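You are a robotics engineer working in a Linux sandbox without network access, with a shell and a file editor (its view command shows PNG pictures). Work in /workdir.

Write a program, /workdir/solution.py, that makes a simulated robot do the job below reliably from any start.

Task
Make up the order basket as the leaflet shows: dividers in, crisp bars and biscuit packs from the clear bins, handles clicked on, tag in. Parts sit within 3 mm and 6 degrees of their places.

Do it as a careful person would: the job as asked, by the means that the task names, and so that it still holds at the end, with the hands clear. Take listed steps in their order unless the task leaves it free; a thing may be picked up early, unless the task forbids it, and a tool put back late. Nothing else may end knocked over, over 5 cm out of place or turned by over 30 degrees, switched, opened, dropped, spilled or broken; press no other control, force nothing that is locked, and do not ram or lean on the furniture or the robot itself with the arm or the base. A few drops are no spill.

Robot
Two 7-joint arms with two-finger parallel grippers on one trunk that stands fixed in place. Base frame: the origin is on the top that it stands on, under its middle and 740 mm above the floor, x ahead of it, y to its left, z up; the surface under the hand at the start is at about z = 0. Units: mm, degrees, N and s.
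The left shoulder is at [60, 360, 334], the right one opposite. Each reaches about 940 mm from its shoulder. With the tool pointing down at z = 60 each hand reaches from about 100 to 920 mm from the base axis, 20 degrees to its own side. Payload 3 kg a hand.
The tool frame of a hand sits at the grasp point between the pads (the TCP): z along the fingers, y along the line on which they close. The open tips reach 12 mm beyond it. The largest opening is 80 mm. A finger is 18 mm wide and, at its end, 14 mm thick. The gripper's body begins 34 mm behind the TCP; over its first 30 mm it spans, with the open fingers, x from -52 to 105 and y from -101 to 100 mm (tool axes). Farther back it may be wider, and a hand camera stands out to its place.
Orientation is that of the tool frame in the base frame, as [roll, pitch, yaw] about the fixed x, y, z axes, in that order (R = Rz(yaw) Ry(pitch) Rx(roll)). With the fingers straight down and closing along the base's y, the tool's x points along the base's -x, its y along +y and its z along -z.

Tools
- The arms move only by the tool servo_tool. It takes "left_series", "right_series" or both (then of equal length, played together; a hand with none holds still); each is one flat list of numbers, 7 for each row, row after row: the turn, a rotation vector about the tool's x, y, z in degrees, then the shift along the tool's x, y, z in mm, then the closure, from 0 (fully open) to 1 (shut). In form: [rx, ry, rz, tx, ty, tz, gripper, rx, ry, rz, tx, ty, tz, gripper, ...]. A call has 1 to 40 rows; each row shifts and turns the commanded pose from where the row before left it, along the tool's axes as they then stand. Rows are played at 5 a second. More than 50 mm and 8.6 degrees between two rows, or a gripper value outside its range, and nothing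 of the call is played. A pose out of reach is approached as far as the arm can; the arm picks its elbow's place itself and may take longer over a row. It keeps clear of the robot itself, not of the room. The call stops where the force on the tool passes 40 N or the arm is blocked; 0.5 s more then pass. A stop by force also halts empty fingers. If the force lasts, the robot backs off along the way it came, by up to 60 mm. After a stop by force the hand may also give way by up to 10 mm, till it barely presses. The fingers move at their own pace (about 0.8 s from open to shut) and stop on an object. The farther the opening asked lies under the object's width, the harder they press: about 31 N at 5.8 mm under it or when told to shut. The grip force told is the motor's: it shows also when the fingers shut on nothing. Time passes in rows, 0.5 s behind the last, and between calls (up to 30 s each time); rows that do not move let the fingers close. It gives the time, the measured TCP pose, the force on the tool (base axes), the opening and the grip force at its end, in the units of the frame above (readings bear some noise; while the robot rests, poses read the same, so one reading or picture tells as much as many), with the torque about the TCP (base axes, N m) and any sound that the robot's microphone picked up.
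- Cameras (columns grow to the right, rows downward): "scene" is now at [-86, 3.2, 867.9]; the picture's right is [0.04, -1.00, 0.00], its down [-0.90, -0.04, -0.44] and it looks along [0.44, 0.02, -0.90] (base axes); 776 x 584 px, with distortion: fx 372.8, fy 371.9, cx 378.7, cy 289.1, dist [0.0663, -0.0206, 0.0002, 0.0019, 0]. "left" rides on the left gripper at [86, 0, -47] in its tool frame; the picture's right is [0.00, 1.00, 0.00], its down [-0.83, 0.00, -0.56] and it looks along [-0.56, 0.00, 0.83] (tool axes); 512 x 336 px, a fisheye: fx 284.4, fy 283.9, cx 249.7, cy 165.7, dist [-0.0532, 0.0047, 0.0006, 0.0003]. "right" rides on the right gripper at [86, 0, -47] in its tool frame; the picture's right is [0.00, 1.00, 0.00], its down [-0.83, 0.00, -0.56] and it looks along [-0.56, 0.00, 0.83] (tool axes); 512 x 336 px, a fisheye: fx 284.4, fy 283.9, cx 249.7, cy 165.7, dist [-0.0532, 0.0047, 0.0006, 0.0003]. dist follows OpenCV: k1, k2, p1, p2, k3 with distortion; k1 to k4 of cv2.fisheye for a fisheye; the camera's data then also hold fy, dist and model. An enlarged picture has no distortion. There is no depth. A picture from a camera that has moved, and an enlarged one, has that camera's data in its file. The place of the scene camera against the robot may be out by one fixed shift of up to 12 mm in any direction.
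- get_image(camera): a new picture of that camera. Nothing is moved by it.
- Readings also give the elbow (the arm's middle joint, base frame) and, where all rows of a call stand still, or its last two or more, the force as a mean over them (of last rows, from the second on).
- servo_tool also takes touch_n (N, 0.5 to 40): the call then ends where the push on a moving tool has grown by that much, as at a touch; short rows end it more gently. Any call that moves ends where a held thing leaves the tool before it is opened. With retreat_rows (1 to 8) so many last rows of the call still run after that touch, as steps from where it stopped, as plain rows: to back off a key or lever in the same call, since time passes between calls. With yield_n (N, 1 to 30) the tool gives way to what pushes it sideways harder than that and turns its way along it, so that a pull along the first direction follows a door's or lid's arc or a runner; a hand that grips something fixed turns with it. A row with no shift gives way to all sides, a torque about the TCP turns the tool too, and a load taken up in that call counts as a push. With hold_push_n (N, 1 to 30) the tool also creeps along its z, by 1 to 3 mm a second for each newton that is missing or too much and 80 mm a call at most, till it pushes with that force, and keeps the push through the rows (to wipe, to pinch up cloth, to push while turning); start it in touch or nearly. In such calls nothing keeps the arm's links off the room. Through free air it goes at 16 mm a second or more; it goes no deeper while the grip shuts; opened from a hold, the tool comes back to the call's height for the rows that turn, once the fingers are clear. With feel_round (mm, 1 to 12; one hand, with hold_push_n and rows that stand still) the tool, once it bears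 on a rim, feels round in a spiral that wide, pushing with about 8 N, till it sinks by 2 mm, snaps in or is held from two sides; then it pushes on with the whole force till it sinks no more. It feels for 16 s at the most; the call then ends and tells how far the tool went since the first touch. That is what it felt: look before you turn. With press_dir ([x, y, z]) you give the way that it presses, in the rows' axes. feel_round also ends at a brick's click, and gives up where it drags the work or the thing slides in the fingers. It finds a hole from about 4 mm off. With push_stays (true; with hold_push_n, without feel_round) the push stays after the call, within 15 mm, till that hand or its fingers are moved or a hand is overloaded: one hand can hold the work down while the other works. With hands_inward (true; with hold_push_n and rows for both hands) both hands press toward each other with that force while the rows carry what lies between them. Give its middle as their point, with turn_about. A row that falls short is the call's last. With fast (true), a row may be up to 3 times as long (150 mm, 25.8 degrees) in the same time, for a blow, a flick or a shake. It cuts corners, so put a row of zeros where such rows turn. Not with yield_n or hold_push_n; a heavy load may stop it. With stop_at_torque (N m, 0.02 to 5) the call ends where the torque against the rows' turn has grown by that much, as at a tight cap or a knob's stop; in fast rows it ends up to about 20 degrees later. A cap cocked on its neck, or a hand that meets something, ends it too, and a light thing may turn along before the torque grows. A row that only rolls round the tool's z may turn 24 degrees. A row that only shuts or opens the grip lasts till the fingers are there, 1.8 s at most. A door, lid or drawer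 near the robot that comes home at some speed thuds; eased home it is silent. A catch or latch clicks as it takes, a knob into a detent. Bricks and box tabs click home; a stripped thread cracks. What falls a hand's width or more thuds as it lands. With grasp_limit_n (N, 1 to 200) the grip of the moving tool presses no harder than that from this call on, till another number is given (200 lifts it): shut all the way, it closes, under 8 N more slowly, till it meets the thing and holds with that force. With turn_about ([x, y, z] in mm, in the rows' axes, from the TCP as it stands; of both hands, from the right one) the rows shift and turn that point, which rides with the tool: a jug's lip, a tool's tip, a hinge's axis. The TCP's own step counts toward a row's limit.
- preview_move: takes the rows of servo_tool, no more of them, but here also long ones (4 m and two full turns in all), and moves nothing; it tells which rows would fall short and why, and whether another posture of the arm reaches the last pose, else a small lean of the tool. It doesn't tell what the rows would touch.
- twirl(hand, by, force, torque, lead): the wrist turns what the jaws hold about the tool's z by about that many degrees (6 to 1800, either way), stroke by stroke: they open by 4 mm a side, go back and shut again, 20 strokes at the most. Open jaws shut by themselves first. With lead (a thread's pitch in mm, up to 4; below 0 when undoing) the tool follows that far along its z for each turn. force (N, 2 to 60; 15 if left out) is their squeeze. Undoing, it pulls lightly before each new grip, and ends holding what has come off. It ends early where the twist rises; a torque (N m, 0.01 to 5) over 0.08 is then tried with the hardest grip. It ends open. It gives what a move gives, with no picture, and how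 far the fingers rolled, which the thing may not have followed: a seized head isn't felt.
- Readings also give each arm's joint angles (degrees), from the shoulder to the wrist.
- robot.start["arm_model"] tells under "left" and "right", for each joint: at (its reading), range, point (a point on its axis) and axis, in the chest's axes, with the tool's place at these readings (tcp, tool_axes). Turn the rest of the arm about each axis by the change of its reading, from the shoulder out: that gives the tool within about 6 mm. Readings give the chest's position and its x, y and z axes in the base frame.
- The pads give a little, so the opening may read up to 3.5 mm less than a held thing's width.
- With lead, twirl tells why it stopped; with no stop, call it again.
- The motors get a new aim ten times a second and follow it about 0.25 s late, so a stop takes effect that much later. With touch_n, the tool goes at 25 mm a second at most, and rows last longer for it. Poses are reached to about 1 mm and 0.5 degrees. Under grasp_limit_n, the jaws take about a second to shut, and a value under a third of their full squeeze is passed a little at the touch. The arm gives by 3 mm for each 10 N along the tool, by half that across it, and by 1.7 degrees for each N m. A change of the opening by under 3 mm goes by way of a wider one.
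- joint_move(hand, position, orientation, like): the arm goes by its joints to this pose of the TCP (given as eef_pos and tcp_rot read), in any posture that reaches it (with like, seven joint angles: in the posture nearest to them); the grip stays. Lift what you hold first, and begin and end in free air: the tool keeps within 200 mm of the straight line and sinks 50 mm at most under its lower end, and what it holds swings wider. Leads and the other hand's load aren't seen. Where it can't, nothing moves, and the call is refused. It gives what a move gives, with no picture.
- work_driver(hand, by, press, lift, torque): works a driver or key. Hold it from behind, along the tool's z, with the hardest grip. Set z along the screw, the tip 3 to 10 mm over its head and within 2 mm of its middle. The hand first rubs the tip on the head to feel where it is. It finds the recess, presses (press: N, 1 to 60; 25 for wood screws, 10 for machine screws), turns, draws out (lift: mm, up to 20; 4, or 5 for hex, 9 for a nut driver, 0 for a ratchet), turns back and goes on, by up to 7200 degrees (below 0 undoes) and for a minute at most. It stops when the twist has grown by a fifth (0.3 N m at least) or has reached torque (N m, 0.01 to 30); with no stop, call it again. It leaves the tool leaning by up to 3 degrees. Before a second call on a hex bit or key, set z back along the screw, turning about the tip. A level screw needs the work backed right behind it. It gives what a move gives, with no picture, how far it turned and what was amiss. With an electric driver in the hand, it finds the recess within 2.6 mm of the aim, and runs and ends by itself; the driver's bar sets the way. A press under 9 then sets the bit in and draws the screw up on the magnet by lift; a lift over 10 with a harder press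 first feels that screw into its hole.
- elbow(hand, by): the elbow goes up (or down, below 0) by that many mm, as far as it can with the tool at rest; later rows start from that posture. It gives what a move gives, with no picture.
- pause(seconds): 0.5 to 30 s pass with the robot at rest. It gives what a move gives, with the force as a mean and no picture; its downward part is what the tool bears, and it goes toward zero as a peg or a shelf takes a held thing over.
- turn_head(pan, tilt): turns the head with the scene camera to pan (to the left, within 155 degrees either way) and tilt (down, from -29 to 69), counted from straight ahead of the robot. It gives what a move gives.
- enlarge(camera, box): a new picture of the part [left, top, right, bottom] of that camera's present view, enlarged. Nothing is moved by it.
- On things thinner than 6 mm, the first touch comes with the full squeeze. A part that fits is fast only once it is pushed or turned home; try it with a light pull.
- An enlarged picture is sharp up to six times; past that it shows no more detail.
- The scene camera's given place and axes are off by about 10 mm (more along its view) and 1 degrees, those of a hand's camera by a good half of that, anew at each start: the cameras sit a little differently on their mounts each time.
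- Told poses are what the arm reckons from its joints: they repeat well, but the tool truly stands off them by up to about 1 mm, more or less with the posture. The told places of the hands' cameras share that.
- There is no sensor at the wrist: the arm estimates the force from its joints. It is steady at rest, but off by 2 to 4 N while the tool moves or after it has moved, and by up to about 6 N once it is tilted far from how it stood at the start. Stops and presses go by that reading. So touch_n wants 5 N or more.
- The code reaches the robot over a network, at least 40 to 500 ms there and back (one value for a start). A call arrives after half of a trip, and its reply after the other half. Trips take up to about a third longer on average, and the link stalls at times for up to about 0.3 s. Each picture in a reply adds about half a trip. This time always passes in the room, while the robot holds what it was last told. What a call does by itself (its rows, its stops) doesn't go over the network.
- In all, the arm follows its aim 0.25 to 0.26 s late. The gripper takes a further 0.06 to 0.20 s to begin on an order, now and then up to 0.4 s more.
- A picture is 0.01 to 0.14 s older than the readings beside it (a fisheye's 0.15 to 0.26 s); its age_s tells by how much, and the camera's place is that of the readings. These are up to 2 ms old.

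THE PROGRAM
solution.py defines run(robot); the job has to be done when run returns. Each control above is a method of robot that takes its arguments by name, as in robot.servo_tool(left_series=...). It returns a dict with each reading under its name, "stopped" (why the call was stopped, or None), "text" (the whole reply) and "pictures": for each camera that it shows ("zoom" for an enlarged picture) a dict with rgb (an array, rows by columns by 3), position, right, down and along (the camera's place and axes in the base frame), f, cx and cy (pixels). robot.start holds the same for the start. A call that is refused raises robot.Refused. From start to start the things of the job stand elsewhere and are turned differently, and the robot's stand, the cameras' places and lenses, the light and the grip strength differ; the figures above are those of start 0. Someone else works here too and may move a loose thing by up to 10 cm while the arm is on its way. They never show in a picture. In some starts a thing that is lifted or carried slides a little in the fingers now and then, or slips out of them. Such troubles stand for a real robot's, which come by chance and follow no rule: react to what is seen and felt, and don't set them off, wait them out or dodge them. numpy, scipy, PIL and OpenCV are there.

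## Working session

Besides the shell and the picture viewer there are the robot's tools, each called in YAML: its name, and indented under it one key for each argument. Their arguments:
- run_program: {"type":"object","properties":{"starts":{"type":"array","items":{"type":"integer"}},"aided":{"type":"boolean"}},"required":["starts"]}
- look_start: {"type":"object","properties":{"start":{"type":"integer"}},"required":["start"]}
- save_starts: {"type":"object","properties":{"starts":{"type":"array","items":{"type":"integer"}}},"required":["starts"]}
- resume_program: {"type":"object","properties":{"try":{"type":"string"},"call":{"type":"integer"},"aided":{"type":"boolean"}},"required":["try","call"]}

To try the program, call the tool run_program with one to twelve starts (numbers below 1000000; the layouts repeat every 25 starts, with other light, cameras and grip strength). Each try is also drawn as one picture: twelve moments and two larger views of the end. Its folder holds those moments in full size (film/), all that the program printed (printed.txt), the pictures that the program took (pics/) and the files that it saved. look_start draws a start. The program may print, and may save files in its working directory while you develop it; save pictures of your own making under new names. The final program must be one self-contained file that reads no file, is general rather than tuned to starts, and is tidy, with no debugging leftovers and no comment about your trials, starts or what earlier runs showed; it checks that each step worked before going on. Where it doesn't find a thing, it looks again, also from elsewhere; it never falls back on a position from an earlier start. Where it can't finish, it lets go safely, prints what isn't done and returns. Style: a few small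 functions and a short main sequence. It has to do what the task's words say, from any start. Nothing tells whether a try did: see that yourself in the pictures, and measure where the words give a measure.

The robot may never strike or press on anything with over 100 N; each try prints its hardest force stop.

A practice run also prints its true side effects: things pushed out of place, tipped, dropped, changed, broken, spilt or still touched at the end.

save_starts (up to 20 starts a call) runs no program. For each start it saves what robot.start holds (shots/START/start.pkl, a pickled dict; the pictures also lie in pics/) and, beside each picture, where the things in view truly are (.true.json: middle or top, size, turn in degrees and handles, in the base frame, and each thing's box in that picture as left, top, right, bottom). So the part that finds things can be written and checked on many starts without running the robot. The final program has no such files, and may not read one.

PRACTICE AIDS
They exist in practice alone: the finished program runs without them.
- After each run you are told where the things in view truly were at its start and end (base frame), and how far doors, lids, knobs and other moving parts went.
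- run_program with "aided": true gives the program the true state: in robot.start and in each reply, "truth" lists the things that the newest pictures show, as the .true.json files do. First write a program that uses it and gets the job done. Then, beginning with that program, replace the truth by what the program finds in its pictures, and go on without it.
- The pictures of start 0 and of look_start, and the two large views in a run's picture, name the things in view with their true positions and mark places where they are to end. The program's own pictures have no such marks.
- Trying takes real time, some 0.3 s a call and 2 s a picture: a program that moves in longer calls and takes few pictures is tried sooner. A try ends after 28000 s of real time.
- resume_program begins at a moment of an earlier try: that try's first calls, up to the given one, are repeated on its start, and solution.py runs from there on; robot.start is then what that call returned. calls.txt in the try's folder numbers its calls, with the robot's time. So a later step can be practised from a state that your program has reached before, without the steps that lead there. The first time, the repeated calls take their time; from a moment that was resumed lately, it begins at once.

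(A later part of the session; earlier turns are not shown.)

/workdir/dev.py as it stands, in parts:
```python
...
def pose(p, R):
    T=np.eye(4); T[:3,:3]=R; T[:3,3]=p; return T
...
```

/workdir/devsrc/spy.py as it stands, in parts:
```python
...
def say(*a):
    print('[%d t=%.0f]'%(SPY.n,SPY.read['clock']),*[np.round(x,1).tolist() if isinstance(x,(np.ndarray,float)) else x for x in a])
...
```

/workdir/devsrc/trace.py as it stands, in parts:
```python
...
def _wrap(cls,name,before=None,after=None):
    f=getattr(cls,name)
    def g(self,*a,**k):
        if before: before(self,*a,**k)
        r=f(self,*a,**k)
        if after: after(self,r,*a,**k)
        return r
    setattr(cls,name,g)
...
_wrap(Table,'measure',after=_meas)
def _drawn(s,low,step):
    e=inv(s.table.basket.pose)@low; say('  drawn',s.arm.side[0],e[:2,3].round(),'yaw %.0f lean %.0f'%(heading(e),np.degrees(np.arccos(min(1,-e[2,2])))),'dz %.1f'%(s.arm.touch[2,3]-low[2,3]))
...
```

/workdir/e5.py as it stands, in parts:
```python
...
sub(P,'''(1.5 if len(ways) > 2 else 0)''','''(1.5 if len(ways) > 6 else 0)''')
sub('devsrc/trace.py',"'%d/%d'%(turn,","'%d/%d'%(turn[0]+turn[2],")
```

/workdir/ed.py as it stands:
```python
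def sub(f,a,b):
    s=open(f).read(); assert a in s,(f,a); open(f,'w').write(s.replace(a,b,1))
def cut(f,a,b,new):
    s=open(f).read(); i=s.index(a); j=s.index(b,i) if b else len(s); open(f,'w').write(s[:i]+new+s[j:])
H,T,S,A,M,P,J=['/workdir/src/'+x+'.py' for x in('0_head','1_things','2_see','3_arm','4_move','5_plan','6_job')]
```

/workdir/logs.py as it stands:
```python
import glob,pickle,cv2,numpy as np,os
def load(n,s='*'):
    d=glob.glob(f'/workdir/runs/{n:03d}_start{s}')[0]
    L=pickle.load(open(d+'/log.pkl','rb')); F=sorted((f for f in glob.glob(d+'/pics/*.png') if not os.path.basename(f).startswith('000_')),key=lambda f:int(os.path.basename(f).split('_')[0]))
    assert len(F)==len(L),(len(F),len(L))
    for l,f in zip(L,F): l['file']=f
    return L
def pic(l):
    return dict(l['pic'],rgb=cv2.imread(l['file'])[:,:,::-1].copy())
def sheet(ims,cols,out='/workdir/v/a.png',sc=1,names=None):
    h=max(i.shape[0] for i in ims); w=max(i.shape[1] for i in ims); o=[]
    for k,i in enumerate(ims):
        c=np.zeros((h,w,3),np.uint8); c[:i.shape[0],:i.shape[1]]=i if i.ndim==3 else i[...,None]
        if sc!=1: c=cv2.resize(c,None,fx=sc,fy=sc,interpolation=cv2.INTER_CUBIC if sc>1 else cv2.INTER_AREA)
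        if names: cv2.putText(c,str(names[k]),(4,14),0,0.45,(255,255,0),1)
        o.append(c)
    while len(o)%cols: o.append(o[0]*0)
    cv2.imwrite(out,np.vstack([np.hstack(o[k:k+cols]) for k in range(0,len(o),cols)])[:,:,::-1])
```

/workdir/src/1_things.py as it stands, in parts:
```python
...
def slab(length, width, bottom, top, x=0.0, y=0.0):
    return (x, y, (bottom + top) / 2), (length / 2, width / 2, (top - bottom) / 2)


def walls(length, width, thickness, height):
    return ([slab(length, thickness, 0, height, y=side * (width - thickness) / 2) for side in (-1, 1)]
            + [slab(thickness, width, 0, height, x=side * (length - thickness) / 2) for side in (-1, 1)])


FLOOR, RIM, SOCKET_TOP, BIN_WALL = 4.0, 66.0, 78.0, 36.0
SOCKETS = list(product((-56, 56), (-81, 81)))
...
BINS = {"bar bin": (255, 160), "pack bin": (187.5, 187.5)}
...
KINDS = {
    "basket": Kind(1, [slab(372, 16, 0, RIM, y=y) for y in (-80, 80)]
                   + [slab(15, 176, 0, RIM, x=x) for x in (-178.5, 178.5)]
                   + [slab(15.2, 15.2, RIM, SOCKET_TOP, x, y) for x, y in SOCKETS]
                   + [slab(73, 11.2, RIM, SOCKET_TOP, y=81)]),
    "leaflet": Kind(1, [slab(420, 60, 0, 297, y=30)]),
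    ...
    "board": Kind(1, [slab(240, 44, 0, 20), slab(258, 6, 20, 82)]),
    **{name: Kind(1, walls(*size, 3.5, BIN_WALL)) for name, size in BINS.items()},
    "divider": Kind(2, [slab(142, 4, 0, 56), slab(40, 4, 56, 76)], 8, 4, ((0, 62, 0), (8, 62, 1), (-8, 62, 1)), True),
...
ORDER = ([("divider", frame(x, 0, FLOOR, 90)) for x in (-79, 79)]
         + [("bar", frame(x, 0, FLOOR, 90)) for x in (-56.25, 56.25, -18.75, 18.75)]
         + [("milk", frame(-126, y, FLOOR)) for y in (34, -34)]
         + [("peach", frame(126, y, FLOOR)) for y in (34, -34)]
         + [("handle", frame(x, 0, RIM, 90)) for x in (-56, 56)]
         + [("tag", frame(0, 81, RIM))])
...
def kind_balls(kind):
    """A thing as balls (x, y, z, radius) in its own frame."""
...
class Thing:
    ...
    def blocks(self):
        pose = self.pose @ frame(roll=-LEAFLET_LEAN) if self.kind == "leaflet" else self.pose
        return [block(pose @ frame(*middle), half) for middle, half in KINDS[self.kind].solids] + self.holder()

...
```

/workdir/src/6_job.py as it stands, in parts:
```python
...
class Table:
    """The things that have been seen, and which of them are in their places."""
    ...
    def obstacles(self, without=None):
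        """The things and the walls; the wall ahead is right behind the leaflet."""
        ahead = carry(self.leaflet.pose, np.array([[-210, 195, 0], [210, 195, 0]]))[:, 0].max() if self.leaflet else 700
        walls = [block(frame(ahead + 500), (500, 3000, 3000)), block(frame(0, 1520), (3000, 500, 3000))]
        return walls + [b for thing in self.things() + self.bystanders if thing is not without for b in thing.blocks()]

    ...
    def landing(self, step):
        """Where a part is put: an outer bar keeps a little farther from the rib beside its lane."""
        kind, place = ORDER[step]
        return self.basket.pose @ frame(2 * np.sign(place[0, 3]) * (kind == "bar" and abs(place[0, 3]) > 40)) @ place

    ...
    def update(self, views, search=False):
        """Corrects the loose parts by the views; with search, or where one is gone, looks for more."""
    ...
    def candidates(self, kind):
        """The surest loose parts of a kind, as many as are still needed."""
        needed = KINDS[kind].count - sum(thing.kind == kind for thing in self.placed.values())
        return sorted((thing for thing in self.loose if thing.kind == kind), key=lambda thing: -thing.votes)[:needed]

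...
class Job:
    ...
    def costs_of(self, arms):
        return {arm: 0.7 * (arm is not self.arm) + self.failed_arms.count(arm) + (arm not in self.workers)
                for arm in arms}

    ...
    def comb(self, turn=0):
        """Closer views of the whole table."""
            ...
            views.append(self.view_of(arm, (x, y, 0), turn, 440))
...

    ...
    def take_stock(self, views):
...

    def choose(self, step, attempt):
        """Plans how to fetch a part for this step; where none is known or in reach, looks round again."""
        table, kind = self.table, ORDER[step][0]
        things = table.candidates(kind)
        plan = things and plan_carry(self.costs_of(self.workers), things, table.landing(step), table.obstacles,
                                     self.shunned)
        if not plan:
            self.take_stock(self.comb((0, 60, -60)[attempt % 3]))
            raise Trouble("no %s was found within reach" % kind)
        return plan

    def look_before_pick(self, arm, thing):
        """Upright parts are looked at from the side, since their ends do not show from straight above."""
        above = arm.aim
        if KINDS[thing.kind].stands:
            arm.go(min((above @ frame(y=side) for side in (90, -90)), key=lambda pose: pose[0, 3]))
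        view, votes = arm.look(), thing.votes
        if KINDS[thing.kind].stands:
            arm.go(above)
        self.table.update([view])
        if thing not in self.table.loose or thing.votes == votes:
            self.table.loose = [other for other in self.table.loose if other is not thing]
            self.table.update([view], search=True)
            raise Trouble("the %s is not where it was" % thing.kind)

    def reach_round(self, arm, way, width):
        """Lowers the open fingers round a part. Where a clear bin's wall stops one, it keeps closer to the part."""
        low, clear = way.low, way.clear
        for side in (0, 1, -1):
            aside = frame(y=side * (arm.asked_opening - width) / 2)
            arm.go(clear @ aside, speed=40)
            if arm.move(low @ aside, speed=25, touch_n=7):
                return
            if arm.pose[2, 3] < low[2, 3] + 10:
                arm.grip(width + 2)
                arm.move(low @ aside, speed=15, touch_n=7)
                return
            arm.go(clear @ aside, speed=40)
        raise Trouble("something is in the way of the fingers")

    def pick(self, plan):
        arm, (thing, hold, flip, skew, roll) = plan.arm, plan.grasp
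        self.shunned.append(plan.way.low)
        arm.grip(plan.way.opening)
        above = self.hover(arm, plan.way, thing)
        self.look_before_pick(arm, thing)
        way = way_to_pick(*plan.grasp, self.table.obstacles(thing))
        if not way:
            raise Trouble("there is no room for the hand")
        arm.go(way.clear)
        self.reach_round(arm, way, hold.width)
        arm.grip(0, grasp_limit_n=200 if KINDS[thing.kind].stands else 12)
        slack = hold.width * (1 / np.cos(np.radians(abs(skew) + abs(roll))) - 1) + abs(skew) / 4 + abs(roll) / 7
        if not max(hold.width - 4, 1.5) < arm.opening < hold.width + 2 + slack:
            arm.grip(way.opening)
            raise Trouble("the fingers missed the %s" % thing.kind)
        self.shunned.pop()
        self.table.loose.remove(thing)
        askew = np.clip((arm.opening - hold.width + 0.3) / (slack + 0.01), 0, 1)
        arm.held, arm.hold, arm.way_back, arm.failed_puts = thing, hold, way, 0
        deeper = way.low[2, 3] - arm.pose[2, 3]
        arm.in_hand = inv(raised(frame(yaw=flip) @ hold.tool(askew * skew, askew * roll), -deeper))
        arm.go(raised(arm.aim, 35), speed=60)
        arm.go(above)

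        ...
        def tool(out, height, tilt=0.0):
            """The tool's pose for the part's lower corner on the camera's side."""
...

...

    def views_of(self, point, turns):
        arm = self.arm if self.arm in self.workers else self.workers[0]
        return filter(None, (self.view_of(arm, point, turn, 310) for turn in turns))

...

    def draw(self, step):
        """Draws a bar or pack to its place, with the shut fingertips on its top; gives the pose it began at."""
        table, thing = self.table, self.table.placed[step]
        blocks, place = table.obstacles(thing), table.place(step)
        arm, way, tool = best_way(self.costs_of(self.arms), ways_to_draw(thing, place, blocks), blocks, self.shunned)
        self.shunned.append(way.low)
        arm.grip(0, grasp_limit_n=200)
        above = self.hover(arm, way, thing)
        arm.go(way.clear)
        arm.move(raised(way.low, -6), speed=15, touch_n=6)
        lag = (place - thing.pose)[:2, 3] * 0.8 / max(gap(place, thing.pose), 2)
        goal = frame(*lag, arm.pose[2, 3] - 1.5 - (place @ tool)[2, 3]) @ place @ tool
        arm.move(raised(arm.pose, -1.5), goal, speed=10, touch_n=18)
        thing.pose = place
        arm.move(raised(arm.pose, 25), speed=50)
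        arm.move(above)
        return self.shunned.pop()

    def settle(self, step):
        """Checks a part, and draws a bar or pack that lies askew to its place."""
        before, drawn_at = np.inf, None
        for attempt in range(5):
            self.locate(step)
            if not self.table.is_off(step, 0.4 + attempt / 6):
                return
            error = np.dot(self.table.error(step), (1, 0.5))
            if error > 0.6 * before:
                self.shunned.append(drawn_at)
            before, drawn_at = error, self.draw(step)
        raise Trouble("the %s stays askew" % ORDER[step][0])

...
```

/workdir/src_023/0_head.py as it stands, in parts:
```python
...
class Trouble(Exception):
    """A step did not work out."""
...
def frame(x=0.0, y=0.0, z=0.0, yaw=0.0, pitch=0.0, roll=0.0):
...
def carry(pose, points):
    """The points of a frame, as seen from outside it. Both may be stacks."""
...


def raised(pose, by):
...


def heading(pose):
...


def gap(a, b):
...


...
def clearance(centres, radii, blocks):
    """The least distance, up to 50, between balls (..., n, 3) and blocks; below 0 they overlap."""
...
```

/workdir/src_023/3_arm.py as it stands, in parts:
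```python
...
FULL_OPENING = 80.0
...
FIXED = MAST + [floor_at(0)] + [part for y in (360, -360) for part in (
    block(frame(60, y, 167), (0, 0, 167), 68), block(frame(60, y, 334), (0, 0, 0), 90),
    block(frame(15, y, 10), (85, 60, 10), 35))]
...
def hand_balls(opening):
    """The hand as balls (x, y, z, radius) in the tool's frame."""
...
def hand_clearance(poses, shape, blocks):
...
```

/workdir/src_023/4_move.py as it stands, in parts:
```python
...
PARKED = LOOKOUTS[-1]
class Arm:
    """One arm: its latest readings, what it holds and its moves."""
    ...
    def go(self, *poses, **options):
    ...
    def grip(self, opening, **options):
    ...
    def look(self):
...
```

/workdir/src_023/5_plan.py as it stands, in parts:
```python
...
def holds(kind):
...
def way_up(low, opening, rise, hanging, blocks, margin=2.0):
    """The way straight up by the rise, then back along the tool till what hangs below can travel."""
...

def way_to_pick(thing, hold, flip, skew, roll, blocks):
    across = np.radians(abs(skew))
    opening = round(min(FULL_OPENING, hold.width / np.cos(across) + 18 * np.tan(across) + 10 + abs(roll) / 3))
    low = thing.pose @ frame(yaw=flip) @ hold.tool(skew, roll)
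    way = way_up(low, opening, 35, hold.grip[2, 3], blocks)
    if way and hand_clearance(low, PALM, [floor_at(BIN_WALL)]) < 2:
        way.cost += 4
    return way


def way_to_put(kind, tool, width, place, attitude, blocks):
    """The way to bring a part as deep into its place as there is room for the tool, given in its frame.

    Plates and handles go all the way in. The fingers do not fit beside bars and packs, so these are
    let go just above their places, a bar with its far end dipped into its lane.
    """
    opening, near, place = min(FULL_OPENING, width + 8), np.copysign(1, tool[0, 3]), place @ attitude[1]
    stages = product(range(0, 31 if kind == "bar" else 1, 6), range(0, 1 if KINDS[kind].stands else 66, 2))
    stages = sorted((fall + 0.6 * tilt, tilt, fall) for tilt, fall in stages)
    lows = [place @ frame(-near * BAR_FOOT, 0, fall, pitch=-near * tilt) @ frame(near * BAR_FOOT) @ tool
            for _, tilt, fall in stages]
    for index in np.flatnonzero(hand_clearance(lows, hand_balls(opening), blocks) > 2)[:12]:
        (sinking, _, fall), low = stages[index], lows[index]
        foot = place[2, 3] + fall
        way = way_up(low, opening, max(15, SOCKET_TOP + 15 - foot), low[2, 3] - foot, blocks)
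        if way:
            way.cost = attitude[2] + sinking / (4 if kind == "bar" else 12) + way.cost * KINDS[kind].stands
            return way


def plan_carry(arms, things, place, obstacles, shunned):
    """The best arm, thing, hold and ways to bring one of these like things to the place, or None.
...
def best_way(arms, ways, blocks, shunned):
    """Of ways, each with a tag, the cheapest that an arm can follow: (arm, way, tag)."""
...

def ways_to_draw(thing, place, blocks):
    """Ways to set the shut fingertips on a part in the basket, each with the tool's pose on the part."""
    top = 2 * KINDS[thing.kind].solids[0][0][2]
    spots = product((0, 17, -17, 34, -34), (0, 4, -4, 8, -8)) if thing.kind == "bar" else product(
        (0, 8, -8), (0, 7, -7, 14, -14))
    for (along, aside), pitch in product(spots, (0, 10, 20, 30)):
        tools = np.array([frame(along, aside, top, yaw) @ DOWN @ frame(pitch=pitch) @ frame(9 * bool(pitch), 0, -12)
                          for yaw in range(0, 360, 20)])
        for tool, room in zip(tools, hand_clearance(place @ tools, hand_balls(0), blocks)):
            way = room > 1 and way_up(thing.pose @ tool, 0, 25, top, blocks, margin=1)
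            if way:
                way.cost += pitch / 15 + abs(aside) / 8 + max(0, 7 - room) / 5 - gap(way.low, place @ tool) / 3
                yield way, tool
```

```bash
cd /workdir; cat > pt.py <<'E'
from vlib import *
class R: pass
TABLES=pickle.load(open('tables.pkl','rb'))
def table(s):
    d=TABLES[s]; r=R(); r.start=pickle.load(open(f'shots/{s}/start.pkl','rb'))
    arms=[Arm(r,h) for h in d['workers']]
    for a in arms: a.joints=PARKED
    T=Table(); W=[Thing(k,p.copy(),1) for k,p in d['things']]; T.basket,T.leaflet,T.loose=W[0],W[1],W[2:]; T.bystanders=[Thing(*b) for b in d['by']]
    return T,arms
def wallgap(T,th):
    B=[b for t in T.loose if t.kind in BINS for b in t.blocks()]; k=kind_balls(th.kind)
    return clearance(carry(th.pose,k[:,:3]),k[:,3],B)
if __name__=='__main__':
  for s in map(int,sys.argv[1:]):
    T,arms=table(s); out=[]; T0=time.time()
    for step,(kind,place) in enumerate(ORDER):
        t0=time.time(); todo=T.candidates(kind)
        p=plan_carry({a:0 for a in arms},todo,T.landing(step),T.obstacles,[])
        if not p: th=todo[0]; out.append('  %s NO PLAN %s'%(kind,[(*t.pose[:2,3].round().tolist(),round(wallgap(T,t))) for t in todo]))
        else:
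            th,h=p.grasp[:2]
            if any(p.grasp[3:]) or h.width>70 or p.cost-(0 if KINDS[kind].stands else 4)>4 or len(sys.argv)==2: out.append('  %s %s gap %.0f %s cost %.1f pick %.1f hold %s %d %d %s'%(kind,th.pose[:2,3].round(),wallgap(T,th),p.arm.side[0],p.cost,p.way.cost,h.grip[[0,2],3],h.pitch,h.width,p.grasp[2:]))
        T.loose.remove(th); T.placed[step]=Thing(kind,T.place(step))
    print('==',s,'%.0fs'%(time.time()-T0),'\n'+'\n'.join(out) if out else '',flush=True)
E
export OMP_NUM_THREADS=1; python3 pt.py $(seq 0 11) > o1.txt & python3 pt.py $(seq 12 23) > o2.txt; wait; cat o1.txt o2.txt
```

```text
== 0 34s 
  bar [133. 186.] gap 50 r cost 9.5 pick 0.0 hold [45. 27.] 0 30 (0, 0, 0)
  bar [336. 382.] gap 13 l cost 9.6 pick 1.1 hold [-45.  27.] 15 30 (180, 0, 0)
  bar [333. 496.] gap 14 l cost 12.1 pick 1.6 hold [-20.  35.] 15 30 (180, 0, 0)
  milk [95.  9.] gap 50 l cost 15.5 pick 4.5 hold [ 0. 23.] -30 73 (0, 0, 0)
  peach [ 220. -343.] gap 50 l cost 9.1 pick 0.0 hold [ 0. 30.] 30 47 (180, 0, 10)
== 1 29s 
  bar [587. 357.] gap 50 l cost 11.0 pick 0.0 hold [45. 27.] 15 30 (180, 0, 0)
  bar [284. 501.] gap 1 l cost 8.9 pick 0.0 hold [-45.  27.] 15 30 (0, 0, 0)
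  bar [396. 626.] gap 7 l cost 6.4 pick 0.0 hold [20. 32.] 0 30 (180, 15, 0)
  bar [297. 402.] gap 13 l cost 12.5 pick 1.5 hold [20. 35.] 0 30 (180, 0, 0)
  milk [ 361. -189.] gap 8 r cost 13.0 pick 0.2 hold [ 0. 37.] 0 47 (180, 0, -20)
== 2 31s 
  bar [113.  64.] gap 50 l cost 8.7 pick 0.0 hold [-45.  27.] 15 30 (180, 0, 0)
  bar [618. 131.] gap 50 l cost 8.9 pick 0.0 hold [-45.  27.] 15 30 (0, 0, 0)
  bar [269. 168.] gap 6 l cost 20.1 pick 5.4 hold [-20.  35.] 15 30 (0, 30, -20)
  milk [ 354. -467.] gap 50 r cost 8.2 pick 1.2 hold [ 0. 37.] 15 47 (180, 0, 0)
  peach [  97. -542.] gap 50 r cost 14.2 pick 4.0 hold [ 0. 30.] 45 47 (180, 0, 0)
== 3 37s 
  bar [314. -64.] gap 13 r cost 11.5 pick 0.0 hold [45. 27.] 15 30 (180, 0, 0)
  bar [ 151. -125.] gap 50 r cost 11.3 pick 0.0 hold [-45.  27.] 30 30 (0, 0, 0)
  bar [ 311. -121.] gap 13 r cost 8.5 pick 1.1 hold [45. 27.] 15 30 (180, 0, 10)
  bar [322.  48.] gap 13 r cost 21.7 pick 5.3 hold [20. 35.] 15 30 (0, 30, -20)
  milk [ 183. -852.] gap 50 r cost 8.1 pick 0.0 hold [ 0. 30.] 0 47 (180, 0, 0)
  peach [  97. -516.] gap 50 r cost 12.7 pick 4.0 hold [ 0. 34.] 45 47 (180, 0, 0)
== 4 28s 
  bar [317. 312.] gap 13 l cost 8.6 pick 0.0 hold [-45.  27.] 15 30 (0, 0, 0)
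  bar [ 89. 123.] gap 50 r cost 9.4 pick 0.0 hold [-45.  27.] 0 30 (0, 0, 0)
  bar [143. -19.] gap 50 r cost 6.0 pick 0.0 hold [-45.  27.] 15 30 (0, 0, 10)
  bar [331. 427.] gap 13 r cost 18.7 pick 5.3 hold [20. 35.] 0 30 (0, -30, -20)
== 5 34s 
  bar [310. 228.] gap 13 l cost 8.6 pick 0.0 hold [-45.  27.] 15 30 (180, 0, 0)
  bar [124. 125.] gap 50 r cost 9.7 pick 0.0 hold [-45.  27.] 0 30 (0, 0, 0)
  bar [308. 170.] gap 13 r cost 15.1 pick 5.6 hold [20. 35.] 0 30 (0, 0, 20)
  milk [ 252. -384.] gap 4 r cost 16.5 pick 0.9 hold [ 0. 23.] 0 73 (0, 0, 10)
== 6 52s 
  bar [527. 416.] gap 50 l cost 11.9 pick 0.0 hold [45. 27.] 30 30 (180, 0, 0)
  bar [323. 623.] gap 27 l cost 9.5 pick 0.0 hold [-45.  27.] 0 30 (0, 0, 0)
  bar [240. 531.] gap 13 l cost 13.8 pick 1.5 hold [20. 35.] 0 30 (0, 0, 0)
  bar NO PLAN [(289.0, 387.0, 2)]
  milk [332.  43.] gap 50 r cost 7.8 pick 0.4 hold [ 0. 34.] 0 47 (0, 0, -10)
  milk [ 319. -178.] gap 5 r cost 16.4 pick 1.0 hold [ 0. 37.] 0 47 (0, 0, -20)
  peach [ 114. -206.] gap 9 l cost 8.7 pick 1.0 hold [ 0. 34.] 0 47 (180, 0, 0)
  peach [ 247. -358.] gap 13 l cost 10.0 pick 0.0 hold [ 0. 23.] -15 73 (0, 0, 0)
== 7 40s 
  bar [340. 295.] gap 13 r cost 11.0 pick 1.5 hold [-45.  30.] 0 30 (180, 0, 0)
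  bar [342. 350.] gap 13 l cost 8.6 pick 0.0 hold [-45.  27.] 15 30 (0, 0, 0)
  bar [343. 407.] gap 13 r cost 15.2 pick 5.6 hold [-20.  35.] 0 30 (0, 0, 20)
== 8 39s 
  bar [314. 178.] gap 13 l cost 8.7 pick 0.0 hold [-45.  27.] 15 30 (0, 0, 0)
  bar [386. 308.] gap 4 l cost 8.6 pick 0.0 hold [-45.  27.] 15 30 (0, 0, 0)
  milk [  85. -199.] gap 50 l cost 7.5 pick 0.0 hold [ 0. 30.] 15 47 (0, -15, 0)
  milk [ 263. -478.] gap 7 r cost 18.3 pick 5.0 hold [ 0. 37.] 15 47 (180, 0, -20)
  peach [ 246. -560.] gap 8 r cost 8.1 pick 0.9 hold [ 0. 30.] 15 47 (180, 0, 0)
  peach [ 353. -534.] gap 10 r cost 9.8 pick 0.0 hold [ 0. 23.] 30 73 (180, 0, 0)
== 9 35s 
  bar [316. 132.] gap 13 l cost 8.7 pick 0.0 hold [-45.  27.] 15 30 (180, 0, 0)
  bar [  98. -149.] gap 50 l cost 9.2 pick 0.0 hold [-45.  27.] 0 30 (180, 0, 0)
  milk [ 552. -594.] gap 50 r cost 7.6 pick 0.0 hold [ 0. 23.] 0 73 (0, 0, 0)
  peach [ 108. -550.] gap 50 r cost 13.1 pick 4.0 hold [ 0. 30.] 45 47 (180, 0, 0)
== 10 36s 
  bar [601. 460.] gap 50 l cost 9.8 pick 0.0 hold [45. 27.] 0 30 (180, 0, 0)
  bar [331. 500.] gap 13 l cost 8.6 pick 0.0 hold [-45.  27.] 15 30 (0, 0, 0)
  bar [376. 621.] gap 2 l cost 14.0 pick 1.3 hold [45. 27.] 15 30 (0, -30, -10)
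  peach [ 223. -330.] gap 2 r cost 19.1 pick 5.6 hold [ 0. 30.] 45 47 (180, 0, -20)
== 11 31s 
  bar [585.  57.] gap 50 r cost 10.2 pick 0.0 hold [-45.  27.] 15 30 (0, 0, 0)
  bar [232.  34.] gap 13 r cost 11.8 pick 0.4 hold [45. 27.] 30 30 (0, 0, 0)
  bar [206. 147.] gap 13 r cost 9.2 pick 1.6 hold [20. 35.] 15 30 (0, 0, 0)
  milk [ 631. -581.] gap 50 r cost 7.8 pick 0.0 hold [ 0. 30.] 15 47 (180, 15, 0)
  peach [ 375. -702.] gap 8 r cost 9.3 pick 1.5 hold [ 0. 30.] 15 47 (180, 0, 0)
  peach [ 189. -580.] gap 2 r cost 11.6 pick 1.4 hold [ 0. 23.] 30 73 (180, 0, 0)
== 12 34s 
  bar [327. 295.] gap 13 l cost 8.6 pick 0.1 hold [-45.  27.] 15 30 (0, 0, 0)
  bar [117. 130.] gap 50 r cost 9.2 pick 0.0 hold [-45.  27.] 0 30 (0, 0, 0)
  bar [323. 163.] gap 2 r cost 11.1 pick 1.6 hold [45. 27.] 0 30 (0, 30, 10)
  bar [326. 352.] gap 13 r cost 15.0 pick 5.6 hold [20. 35.] 0 30 (0, 0, -20)
  peach [ 134. -547.] gap 50 r cost 13.0 pick 0.0 hold [ 0. 30.] 15 47 (180, 0, 0)
== 13 33s 
  bar [118. -51.] gap 50 r cost 12.5 pick 0.0 hold [-45.  27.] 30 30 (0, 0, 0)
  bar [323. -11.] gap 12 r cost 12.9 pick 0.5 hold [45. 27.] 30 30 (180, 0, 0)
  bar [323.  46.] gap 12 r cost 8.2 pick 1.5 hold [45. 27.] 15 30 (0, 0, 0)
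  bar [ 324. -124.] gap 12 r cost 23.4 pick 5.5 hold [-20.  35.] -15 30 (180, 30, -20)
  milk [ 325. -664.] gap 3 r cost 8.6 pick 0.8 hold [ 0. 30.] 30 47 (180, 0, 0)
  peach [  74. -618.] gap 50 r cost 8.2 pick 0.0 hold [ 0. 30.] 30 47 (180, 0, 0)
  peach [ 336. -852.] gap 10 r cost 11.0 pick 0.5 hold [ 0. 30.] 30 47 (180, 0, 0)
  tag [ 479. -401.] gap 50 r cost 5.4 pick 0.0 hold [ 6. 47.] -15 4 (0, 0, 0)
== 14 32s 
  bar [259. 222.] gap 12 r cost 9.0 pick 0.0 hold [-45.  27.] 15 30 (0, 0, 0)
  bar [396. 164.] gap 24 l cost 10.3 pick 0.4 hold [45. 30.] 0 30 (180, 0, 0)
  milk [ 530. -423.] gap 50 r cost 5.9 pick 0.0 hold [ 0. 30.] 0 47 (0, 15, 0)
  peach [ 358. -563.] gap 9 r cost 9.0 pick 1.5 hold [ 0. 30.] 15 47 (180, 0, 0)
  peach [ 178. -483.] gap 5 r cost 20.9 pick 4.8 hold [ 0. 34.] 45 47 (0, 30, 0)
== 15 30s 
  bar [ 285. -150.] gap 13 r cost 12.0 pick 0.0 hold [-45.  30.] 30 30 (180, 0, 0)
  bar [292. -93.] gap 12 r cost 11.9 pick 1.1 hold [45. 30.] 0 30 (0, 0, 0)
  bar [ 274. -261.] gap 13 r cost 19.3 pick 1.6 hold [-20.  35.] 0 30 (180, 0, 0)
  milk [   1. -626.] gap 50 r cost 10.2 pick 0.0 hold [ 0. 30.] 30 47 (0, 0, 0)
  milk [ 293. -807.] gap 8 r cost 24.3 pick 5.4 hold [ 0. 37.] 45 47 (180, 0, 20)
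== 16 38s 
  bar [350. 153.] gap 11 r cost 12.2 pick 0.0 hold [45. 27.] 30 30 (0, 0, 0)
  bar [264. -28.] gap 13 r cost 13.0 pick 0.7 hold [45. 27.] 30 30 (0, 0, 0)
  bar [  37. -164.] gap 50 r cost 19.3 pick 0.0 hold [-20.  28.] -15 30 (0, -30, -10)
  milk [ 288. -660.] gap 8 r cost 9.3 pick 1.1 hold [ 0. 30.] 30 47 (0, 0, 0)
  peach [ 256. -768.] gap -1 r cost 9.9 pick 0.0 hold [ 0. 23.] 15 73 (180, 0, 0)
  peach [   4. -511.] gap 50 r cost 15.2 pick 4.0 hold [ 0. 23.] 45 73 (0, 0, 0)
  tag [ 448. -346.] gap 50 r cost 5.0 pick 0.0 hold [ 6. 47.] -15 4 (0, 0, 0)
== 17 32s 
  bar [299.  22.] gap 8 r cost 12.6 pick 1.3 hold [-45.  30.] 30 30 (0, 0, 0)
  bar [289. -34.] gap 14 r cost 11.1 pick 0.1 hold [45. 27.] 15 30 (0, 0, 0)
  bar [304.  79.] gap 7 r cost 9.2 pick 1.6 hold [20. 35.] 15 30 (0, 0, 0)
  bar [285. -91.] gap 14 r cost 21.5 pick 5.3 hold [20. 35.] 15 30 (180, -30, 20)
  milk [  62. -672.] gap 50 r cost 8.0 pick 0.0 hold [ 0. 30.] 30 47 (0, 0, 0)
  peach [ 139. -516.] gap 50 r cost 15.1 pick 0.0 hold [ 0. 30.] 0 47 (0, 0, 10)
== 18 42s 
  bar [330. -62.] gap 6 r cost 10.0 pick 0.0 hold [-45.  27.] 0 30 (0, 0, 0)
  bar [596. -83.] gap 50 r cost 9.7 pick 0.0 hold [45. 27.] 0 30 (180, 0, 0)
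  bar [ 106. -174.] gap 50 r cost 12.8 pick 0.0 hold [45. 27.] 15 30 (180, 0, 10)
  milk [ 354. -668.] gap 8 r cost 10.4 pick 1.6 hold [ 0. 37.] 15 47 (180, 0, 0)
  peach [ 580. -672.] gap 50 r cost 6.4 pick 0.0 hold [ 0. 30.] 0 47 (0, 15, 0)
  peach [ 304. -761.] gap 1 r cost 9.8 pick 1.6 hold [ 0. 34.] 0 47 (180, 15, 0)
== 19 35s 
  bar [ 599. -170.] gap 50 r cost 9.8 pick 0.0 hold [-45.  27.] 0 30 (0, 0, 0)
  bar [ 334. -145.] gap 5 r cost 8.6 pick 0.0 hold [-45.  27.] 15 30 (0, 0, 0)
  bar [ 338. -223.] gap 13 r cost 9.1 pick 1.7 hold [20. 35.] 15 30 (0, 0, 0)
  milk [ 355. -768.] gap 8 r cost 13.8 pick 0.6 hold [ 0. 37.] 0 47 (180, 0, -20)
== 20 46s 
  bar [315. 281.] gap 13 l cost 8.6 pick 0.0 hold [-45.  27.] 15 30 (180, 0, 0)
  bar [174. 112.] gap 48 r cost 9.2 pick 0.0 hold [-45.  27.] 0 30 (0, 0, 0)
  bar [530. 193.] gap 50 l cost 6.7 pick 1.6 hold [-45.  27.] 15 30 (180, -15, 0)
  milk [ 241. -391.] gap 8 r cost 17.2 pick 5.5 hold [ 0. 37.] 45 47 (180, 0, -10)
  peach [ 528. -291.] gap 50 l cost 7.5 pick 0.6 hold [ 0. 30.] 0 47 (180, 0, -10)
== 21 35s 
  bar [ 194. -149.] gap 13 r cost 12.8 pick 1.6 hold [-45.  30.] 30 30 (0, 0, 0)
  bar [180. -94.] gap 14 r cost 10.6 pick 1.3 hold [-45.  27.] 15 30 (0, 0, 0)
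  bar [ 208. -205.] gap 13 r cost 21.6 pick 5.6 hold [-20.  35.] 30 30 (0, -30, 20)
  milk [ 168. -668.] gap 50 r cost 10.4 pick 0.0 hold [ 0. 23.] 30 73 (0, 0, 0)
  peach [ 349. -990.] gap -0 r cost 8.3 pick 1.5 hold [ 0. 30.] 0 47 (180, 15, 0)
== 22 36s 
  bar [372. 642.] gap 50 l cost 9.5 pick 0.0 hold [-45.  27.] 0 30 (180, 0, 0)
  bar [287. 469.] gap 13 l cost 10.6 pick 1.5 hold [-45.  27.] 15 30 (0, 0, 0)
  peach [ 310. -333.] gap 3 l cost 9.1 pick 0.0 hold [ 0. 23.] 15 73 (0, 0, 0)
== 23 49s 
  bar [589.  29.] gap 50 r cost 10.4 pick 0.0 hold [45. 27.] 0 30 (0, 0, 0)
  bar [332.  84.] gap -0 r cost 11.5 pick 0.0 hold [-45.  27.] 30 30 (180, 0, 0)
  bar [ 111. -134.] gap 50 r cost 9.8 pick 0.1 hold [-45.  27.] 15 30 (0, -15, 0)
  bar [317. 141.] gap 13 r cost 21.5 pick 5.5 hold [20. 35.] 15 30 (0, -30, -20)
  milk [ 353. -569.] gap 9 r cost 11.8 pick 0.3 hold [ 0. 37.] 0 47 (180, 0, -20)
  milk [  93. -527.] gap 50 r cost 13.2 pick 4.0 hold [ 0. 30.] 45 47 (0, 0, 0)
  peach [ 295. -663.] gap 17 r cost 8.9 pick 0.0 hold [ 0. 23.] 15 73 (0, 0, 0)
  peach [ 292. -754.] gap 12 r cost 10.3 pick 0.0 hold [ 0. 23.] 30 73 (180, 0, 0)
```

```bash
cd /workdir; for f in runs/01[6-9]_*/trace.txt runs/02[013]_*/trace.txt; do grep -E "PICK|picked|Step|lined" $f | awk -v f=$(echo $f | cut -c6-17) '/PICK/{p=$0; odd=($0 !~ /0, 0\)$/); n=0} !/PICK/ && odd && n<2 {if(n==0) print f, substr(p,index(p,"PICK"),90); print "      ",substr($0,1,110); n++}'; done | cut -c1-130 | grep -v "Step 6: something" | head -70
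```

```text
016_start2/t PICK bar [312.5, 69.2] left cost 6.4 hold -33.0 0 30 (0, 0, 10)
       Step 4: the arm was stopped: stopped in row 6 (left hand): the force on the tool changed by as much as was ask
016_start2/t PICK bar [316.7, 70.4] left cost 6.4 hold -33.0 0 30 (0, 0, 10)
       Step 4: the arm was stopped: stopped in row 6 (left hand): the force on the tool changed by as much as was ask
016_start2/t PICK bar [316.6, 70.6] left cost 6.4 hold -33.0 0 30 (0, 0, 10)
       Step 4: the arm was stopped: stopped in row 6 (left hand): the force on the tool changed by as much as was ask
016_start7/t PICK bar [337.4, 236.0] right cost 3.3 hold 0.0 0 30 (0, 0, -10)
       Step 6: the arm was stopped: stopped in row 6 (right hand): the force on the tool changed by as much as was as
016_start7/t PICK bar [335.8, 236.2] right cost 3.3 hold 0.0 0 30 (0, 0, -10)
       Step 6: the arm was stopped: stopped in row 5 (right hand): the force on the tool changed by as much as was as
016_start7/t PICK bar [336.2, 234.2] right cost 3.3 hold 0.0 0 30 (0, 0, -10)
       [219 t=418]   picked 29.8
       [223 t=424]   lined: held 0.82/0.84 (-1.2 -3.0 -0.8 y0.5 t1) slid [0.8, -2.8, 2.2] pitch 1.9 basket 0.81/0.88 
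017_start2/t PICK bar [313.3, 70.1] left cost 6.5 hold -33.0 0 30 (180, 0, 10)
       [124 t=278]   picked 31.1
       [127 t=282]   lined: held 0.92/0.90/0.83 (0.4 -1.7 -2.5 y-0.3 t8) slid [-0.1, 0.6, -0.7] pitch 0.4 basket 0.68
017_start9/t PICK bar [310.6, 69.9] left cost 3.9 hold 0.0 0 30 (180, 0, 10)
       [282 t=550]   picked 29.7
       [284 t=553]   lined: held 0.94/0.91/0.89 (0.3 -0.3 -1.0 y0.4 t0) slid [0.2, -0.0, -3.6] pitch 1.3 basket 0.80/
017_start9/t PICK milk [552.1, -595.8] right cost 8.5 hold 0.0 0 47 (0, 0, -20)
       Step 8: the fingers missed the milk
017_start9/t PICK milk [553.6, -596.4] right cost 8.3 hold 0.0 0 47 (0, 0, -20)
       Step 8: the fingers missed the milk
017_start9/t PICK milk [551.4, -595.9] right cost 8.3 hold 0.0 0 47 (0, 0, -20)
       Step 8: there is no room for the hand
019_start103 PICK bar [312.5, -122.8] right cost 7.4 [45.0, 27.0] 15 30 (180, 0, 10)
       [314 t=737]   picked 30.4
       [317 t=742]   lined: held 0.31/0.85/0.81 (1.4 1.2 0.4 y-3.2 t31) slid [-2.1, -3.6, 1.6] pitch -0.3 basket 0.89
019_start106 PICK bar [289.6, 383.3] right cost 5.8 [45.0, 27.0] 0 30 (0, 15, 0)
       Step 6: the move was refused: it found no way there; nothing moved
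019_start106 PICK bar [289.6, 383.3] right cost 6.3 [-45.0, 27.0] 15 30 (180, 15, 0)
       Step 6: the move was refused: it found no way there; nothing moved
019_start106 PICK bar [289.6, 383.3] right cost 7.4 [-45.0, 27.0] 0 30 (180, 15, 0)
       Step 6: the move was refused: it found no way there; nothing moved
021_start107 PICK milk [143.3, -187.5] left cost 8.9 [0.0, 30.0] 15 47 (0, 0, 10)
       Step 8: no clear way for the arm
021_start107 PICK milk [143.3, -187.5] left cost 11.1 [0.0, 30.0] -15 47 (180, 0, -10)
       [297 t=621]   picked 48.6
       [304 t=636]   lined: held 1.00/0.82/0.79 (0.1 -1.6 -0.3 y0.2 t1) slid [-2.5, 4.0, -2.3] pitch 0.1 basket 0.41/
023_start108 PICK milk [85.0, -199.3] left cost 7.5 [0.0, 30.0] 15 47 (0, -15, 0)
       [233 t=502]   picked 48.7
       [235 t=506]   lined: held 1.00/0.85/0.78 (1.7 0.3 -0.1 y-0.2 t0) slid [-3.3, 0.7, -2.3] pitch 1.2 basket 0.41/
023_start110 PICK bar [377.0, 621.9] left cost 9.9 [45.0, 27.0] 0 30 (180, -15, 0)
023_start110 PICK bar [377.5, 621.9] left cost 12.1 [-45.0, 27.0] 0 30 (180, -15, 0)
023_start115 PICK bar [394.3, -29.8] right cost 17.2 [45.0, 27.0] 30 30 (180, -15, 0)
       [147 t=338]   picked 37.0
       [150 t=343]   lined: held 0.14/0.24/0.00 (-169.4 17.3 128.7 y56.9 t47) slid [1.0, 9.5, -0.6] pitch -0.0 basket
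023_start116 PICK bar [39.9, -162.0] right cost 19.2 [-20.0, 28.0] -15 30 (0, -30, -10)
       [253 t=580]   picked 31.1
       Step 6: the move was refused: it found no way there; nothing moved
023_start116 PICK bar [39.2, -167.8] right cost 24.0 [0.0, 32.0] 30 30 (0, 15, -20)
       Step 6: the bar is not where it was
023_start116 PICK bar [41.4, -157.7] right cost 22.4 [45.0, 30.0] 30 30 (180, -15, 10)
       [282 t=666]   picked 31.4
       [289 t=682]   lined: held 0.25/0.83/0.71 (-0.4 -1.3 4.5 y-3.2 t26) slid [3.1, 0.6, -1.2] pitch -1.1 basket 0.8
023_start131 PICK bar [287.1, 387.5] right cost 11.7 [-45.0, 27.0] 15 30 (180, 0, 10)
       [121 t=266]   picked 31.2
       [125 t=275]   lined: held 0.87/0.95/0.94 (-0.5 -0.3 -0.4 y-1.0 t19) slid [1.2, -4.6, 1.1] pitch 0.4 basket 0.6
```

```bash
cd /workdir; python3 - <<'E'
from ed import *
cut(T,'def walls(','FLOOR, RIM, SOCKET_TOP','''def walls(length, width, height):
    """A bin's walls, without their thickness: it is light and gives way to the back of a finger."""
    return ([slab(length, 0.5, 0, height, y=side * (width - 3) / 2) for side in (-1, 1)]
            + [slab(0.5, width, 0, height, x=side * (length - 3) / 2) for side in (-1, 1)])


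''')
sub(T,'walls(*size, 3.5, BIN_WALL)','walls(*size, BIN_WALL)')
cut(P,'def way_to_pick(','def way_to_put','''def way_to_pick(thing, hold, flip, skew, roll, blocks):
    """The way to set the open fingers round a part; where it is tight, one of them keeps closer to the part."""
    across, best = np.radians(abs(skew)), None
    opening = round(min(FULL_OPENING, hold.width / np.cos(across) + 18 * np.tan(across) + 10 + abs(roll) / 3))
    low = thing.pose @ frame(yaw=flip) @ hold.tool(skew, roll)
    for aside in (0, 2.5, -2.5) if hold.width < 70 and not KINDS[thing.kind].stands else (0,):
        way = (not best or best.cost > 0.8) and way_up(low @ frame(y=aside), opening, 35, hold.grip[2, 3], blocks)
        if way:
            way.cost += abs(aside) / 6
            best = way if not best or way.cost < best.cost else best
    return best


''')
E
export OMP_NUM_THREADS=1; sed -i 's/if any(p.grasp\[3:\]) or h.width>70 or p.cost-(0 if KINDS\[kind\].stands else 4)>4 or len(sys.argv)==2/if wallgap(T,th)<20 and (any(p.grasp[3:]) or h.width>70 or h.cost>3 or (kind=="bar" and step<4 and abs(h.grip[0,3])<40)) or len(sys.argv)==2/' pt.py; python3 pt.py $(seq 0 11) > o1.txt & python3 pt.py $(seq 12 23) > o2.txt; wait; cat o1.txt o2.txt | grep -v '^==.*s $'
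```

```text
  bar [396. 626.] gap 7 l cost 6.4 pick 0.0 hold [20. 32.] 0 30 (180, 15, 0)
  bar [269. 168.] gap 8 r cost 8.2 pick 1.9 hold [-45.  27.] 15 30 (0, 0, -10)
  bar [ 311. -121.] gap 15 r cost 8.0 pick 0.5 hold [45. 27.] 15 30 (180, 0, 10)
  bar [331. 427.] gap 15 l cost 7.7 pick 1.8 hold [-20.  35.] 15 30 (0, 0, 0)
  milk [ 252. -384.] gap 6 l cost 14.4 pick 1.9 hold [ 0. 34.] 30 47 (0, 0, -20)
  bar [289. 387.] gap 4 r cost 18.4 pick 2.0 hold [20. 35.] -30 30 (0, -30, 20)
  milk [ 319. -178.] gap 6 r cost 14.3 pick 1.5 hold [ 0. 34.] 15 47 (180, 0, 20)
  peach [ 114. -206.] gap 10 l cost 8.8 pick 1.2 hold [ 0. 37.] 15 47 (0, 0, 0)
  milk [ 263. -478.] gap 9 r cost 10.9 pick 1.7 hold [ 0. 37.] 30 47 (180, 0, 0)
  peach [ 353. -534.] gap 12 r cost 9.8 pick 0.0 hold [ 0. 23.] 30 73 (180, 0, 0)
  bar [376. 621.] gap 3 l cost 8.0 pick 2.1 hold [-20.  32.] 0 30 (180, -15, 0)
  peach [ 223. -330.] gap 2 l cost 12.4 pick 2.0 hold [ 0. 30.] 15 47 (180, 15, 10)
  bar [323. 163.] gap 3 r cost 7.4 pick 1.6 hold [45. 30.] 0 30 (0, 0, 10)
  bar [ 324. -124.] gap 14 r cost 10.0 pick 1.5 hold [45. 27.] 15 30 (0, 0, 10)
  peach [ 178. -483.] gap 6 r cost 17.0 pick 1.4 hold [ 0. 30.] 45 47 (0, 30, 0)
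  bar [ 274. -261.] gap 15 r cost 9.0 pick 2.0 hold [-45.  27.] 15 30 (0, 0, 10)
  milk [ 293. -807.] gap 10 r cost 19.5 pick 1.9 hold [ 0. 34.] 45 47 (180, 0, 20)
  bar [264. -28.] gap 15 r cost 13.0 pick 0.6 hold [45. 30.] 45 30 (0, 0, 0)
  peach [ 256. -768.] gap 0 r cost 9.7 pick 0.0 hold [ 0. 23.] 15 73 (0, 0, 0)
  milk [ 355. -768.] gap 10 r cost 13.4 pick 1.4 hold [ 0. 34.] 0 47 (180, 0, -20)
  milk [ 241. -391.] gap 10 r cost 9.7 pick 1.5 hold [ 0. 34.] 45 47 (180, 0, 0)
  bar [ 208. -205.] gap 15 r cost 10.8 pick 2.0 hold [-45.  30.] 15 30 (0, 0, 10)
  peach [ 349. -990.] gap 1 r cost 7.9 pick 1.0 hold [ 0. 30.] 0 47 (180, 15, 0)
  peach [ 310. -333.] gap 4 l cost 9.1 pick 0.0 hold [ 0. 23.] 15 73 (0, 0, 0)
  peach [ 295. -663.] gap 18 r cost 10.4 pick 0.0 hold [ 0. 23.] 30 73 (0, 0, 0)
```

```bash
cd /workdir; python3 - <<'E'
from ed import *
sub(P,'''def ways_to_draw(thing, place, blocks):
    """Ways to set the shut fingertips on a part in the basket, each with the tool's pose on the part."""
''','''def freer_place(thing, blocks):
    """A place close by at which the hand has clearly more room round a bar or pack, as a Thing; or None."""
    tools = np.array([frame(yaw=flip) @ hold.tool() for hold, flip in product(holds(thing.kind), (0, 180)) if hold.cost < 2.5])
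    hand, blocks = hand_balls(KINDS[thing.kind].width + 10), blocks + FIXED

    def ease(pose):
        return hand_clearance(pose @ tools, hand, blocks).clip(0, 8).mean() - gap(pose, thing.pose) / 40

    best, most = None, ease(thing.pose) + 0.5
    for along, across in product((0, 18, -18, 36, -36), (0, 14, -14, 26, -26)):
        pose = thing.pose @ frame(along, across)
        room = hand_clearance(raised(np.linspace(thing.pose, pose, 6), 8), kind_balls(thing.kind), blocks)
        if room.min() > min(room[0] - 0.5, 4) and room[-1] > 4 and ease(pose) > most:
            best, most = Thing(thing.kind, pose), ease(pose)
    return best


def ways_to_draw(thing, place, blocks):
    """Ways to set the shut fingertips on a bar or pack, each with the tool's pose on the part."""
''')
sub(P,"way.cost += pitch / 15 + abs(aside) / 8 +","way.cost += pitch / 15 + abs(along) / 60 + abs(aside) / 8 +")
cut(J,'    def choose(self, step, attempt):','    def look_before_pick','''    def plan(self, step, things, obstacles):
        return plan_carry(self.costs_of(self.workers), things, self.table.landing(step), obstacles, self.shunned)

    def choose(self, step, attempt):
        """Plans how to fetch a part for this step; where none is known or in reach, looks round again."""
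        table, kind = self.table, ORDER[step][0]
        things = table.candidates(kind)
        plan = things and self.plan(step, things, table.obstacles)
        for thing in [] if KINDS[kind].stands else [plan.grasp[0]] if plan else things:
            freer = freer_place(thing, table.obstacles(thing))
            easier = freer and self.plan(step, [freer], lambda _: table.obstacles(thing))
            if easier and (not plan or easier.cost + 2 < plan.cost):
                self.make_room(easier.arm, thing)
                plan = self.plan(step, things, table.obstacles)
                break
        if not plan:
            self.take_stock(self.comb((0, 60, -60)[attempt % 3]))
            raise Trouble("no %s was found within reach" % kind)
        return plan

    def make_room(self, arm, thing):
        """Draws a bar or pack away from what it lies too close to."""
        self.confirm(thing, next(self.views_of(thing.pose[:3, 3], (0, 45, -45), arm), None))
        freer = freer_place(thing, self.table.obstacles(thing))
        if freer:
            self.draw(thing, freer.pose)

    def confirm(self, thing, view):
        """Corrects what is known by a view; if that does not show this loose part, looks for it there."""
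        votes = thing.votes
        if not view:
            raise Trouble("the %s cannot be looked at" % thing.kind)
        self.table.update([view])
        if thing not in self.table.loose or thing.votes == votes:
            self.table.loose = [other for other in self.table.loose if other is not thing]
            self.table.update([view], search=True)
            raise Trouble("the %s is not where it was" % thing.kind)

''')
cut(J,'        view, votes = arm.look(), thing.votes','    def reach_round','''        view = arm.look()
        if KINDS[thing.kind].stands:
            arm.go(above)
        self.confirm(thing, view)

''')
cut(J,'    def reach_round(','            arm.go(clear @ aside, speed=40)\n            if','''    def reach_round(self, arm, way, width):
        """Lowers the open fingers round a part; where one of them is stopped, a little aside."""
        low, clear = way.low, way.clear
        for aside in (frame(), frame(y=3.5), frame(y=-3.5)):
''')
sub(J,"slack = hold.width * (1 / np.cos(np.radians(abs(skew) + abs(roll))) - 1) + abs(skew) / 4 + abs(roll) / 7","slack = abs(roll) / 4")
sub(J,"< hold.width + 2 + slack:","< hold.width + 2.5 + slack:")
sub(J,"hold.tool(askew * skew, askew * roll)","hold.tool(roll=askew * roll)")
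sub(J,'''    def views_of(self, point, turns):
        arm = self.arm if self.arm in self.workers else self.workers[0]
''','''    def views_of(self, point, turns, arm=None):
        arm = arm or (self.arm if self.arm in self.workers else self.workers[0])
''')
sub(J,'''    def draw(self, step):
        """Draws a bar or pack to its place, with the shut fingertips on its top; gives the pose it began at."""
        table, thing = self.table, self.table.placed[step]
        blocks, place = table.obstacles(thing), table.place(step)
''','''    def draw(self, thing, place):
        """Draws a bar or pack to a place, with the shut fingertips on its top; gives the pose it began at."""
        blocks = self.table.obstacles(thing)
''')
sub(J,"error, self.draw(step)","error, self.draw(self.table.placed[step], self.table.place(step))")
sub(J,"                    self.draw(step)\n","                    self.draw(self.table.placed[step], self.table.place(step))\n")
sub('devsrc/trace.py','def _drawn(s,low,step):','def _drawn(s,low,*a):')
open('devsrc/trace.py','a').write('''
_wrap(Job,'make_room',lambda s,arm,t:say('ROOM',t.kind,t.pose[:2,3],arm.side),lambda s,r,arm,t:say('  room',t.pose[:2,3]))
def _bins(s,r,thing,view):
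    T=[t for t in (SPY.truth or []) if ' bin' in t['name']]
    for b in s.table.loose:
        if b.kind in BINS and gap(b.pose,thing.pose)<220: say('  bin',b.pose[:2,3],heading(b.pose),[(t['centre'][:2],t['yaw']) for t in T if b.kind in t['name']])
_wrap(Job,'confirm',after=_bins)
''')
E
cat > pt2.py <<'E'
from pt import *
for s in map(int,sys.argv[1:]):
    T,arms=table(s); out=[]; T0=time.time(); A={a:0 for a in arms}
    fmt=lambda p:p and '%s %.1f/%.1f %s %d %d %s'%(p.arm.side[0],p.cost,p.way.cost,p.grasp[1].grip[[0,2],3],p.grasp[1].pitch,p.grasp[1].width,p.grasp[2:])
    for step,(kind,place) in enumerate(ORDER):
        todo=T.candidates(kind)
        if KINDS[kind].stands: th=todo[0]
        else:
            p=plan_carry(A,todo,T.landing(step),T.obstacles,[]); th=p.grasp[0] if p else todo[0]
            f=freer_place(th,T.obstacles(th)); e=f and plan_carry(A,[f],T.landing(step),lambda _:T.obstacles(th),[])
            if not p or e and e.cost+2<p.cost:
                try: w=best_way(A,ways_to_draw(th,f.pose,T.obstacles(th)),T.obstacles(th),[]); w='draw %s %.1f'%(w[0].side[0],w[1].cost+gap(th.pose,f.pose)/3)
                except Trouble: w='NO DRAW'
                out.append('  %s %s %s -> %s %s %s'%(kind,th.pose[:2,3].round(),fmt(p),(inv(th.pose)@f.pose)[:2,3].round(),fmt(e),w))
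            elif any(p.grasp[3:]) or p.grasp[1].width>70: out.append('     stays %s %s %s %s'%(kind,th.pose[:2,3].round(),fmt(p),fmt(e)))
        T.loose.remove(th); T.placed[step]=Thing(kind,T.place(step))
    print('==',s,'%.0fs'%(time.time()-T0),'\n'+'\n'.join(out) if out else '',flush=True)
E
export OMP_NUM_THREADS=1; python3 pt2.py $(seq 0 11) > o1.txt & python3 pt2.py $(seq 12 23) > o2.txt; wait; cat o1.txt o2.txt
```

```text
Still running in the background as job /tmp/bash_jobs.1000/b447eb10c2e4 (pid 11145).
```

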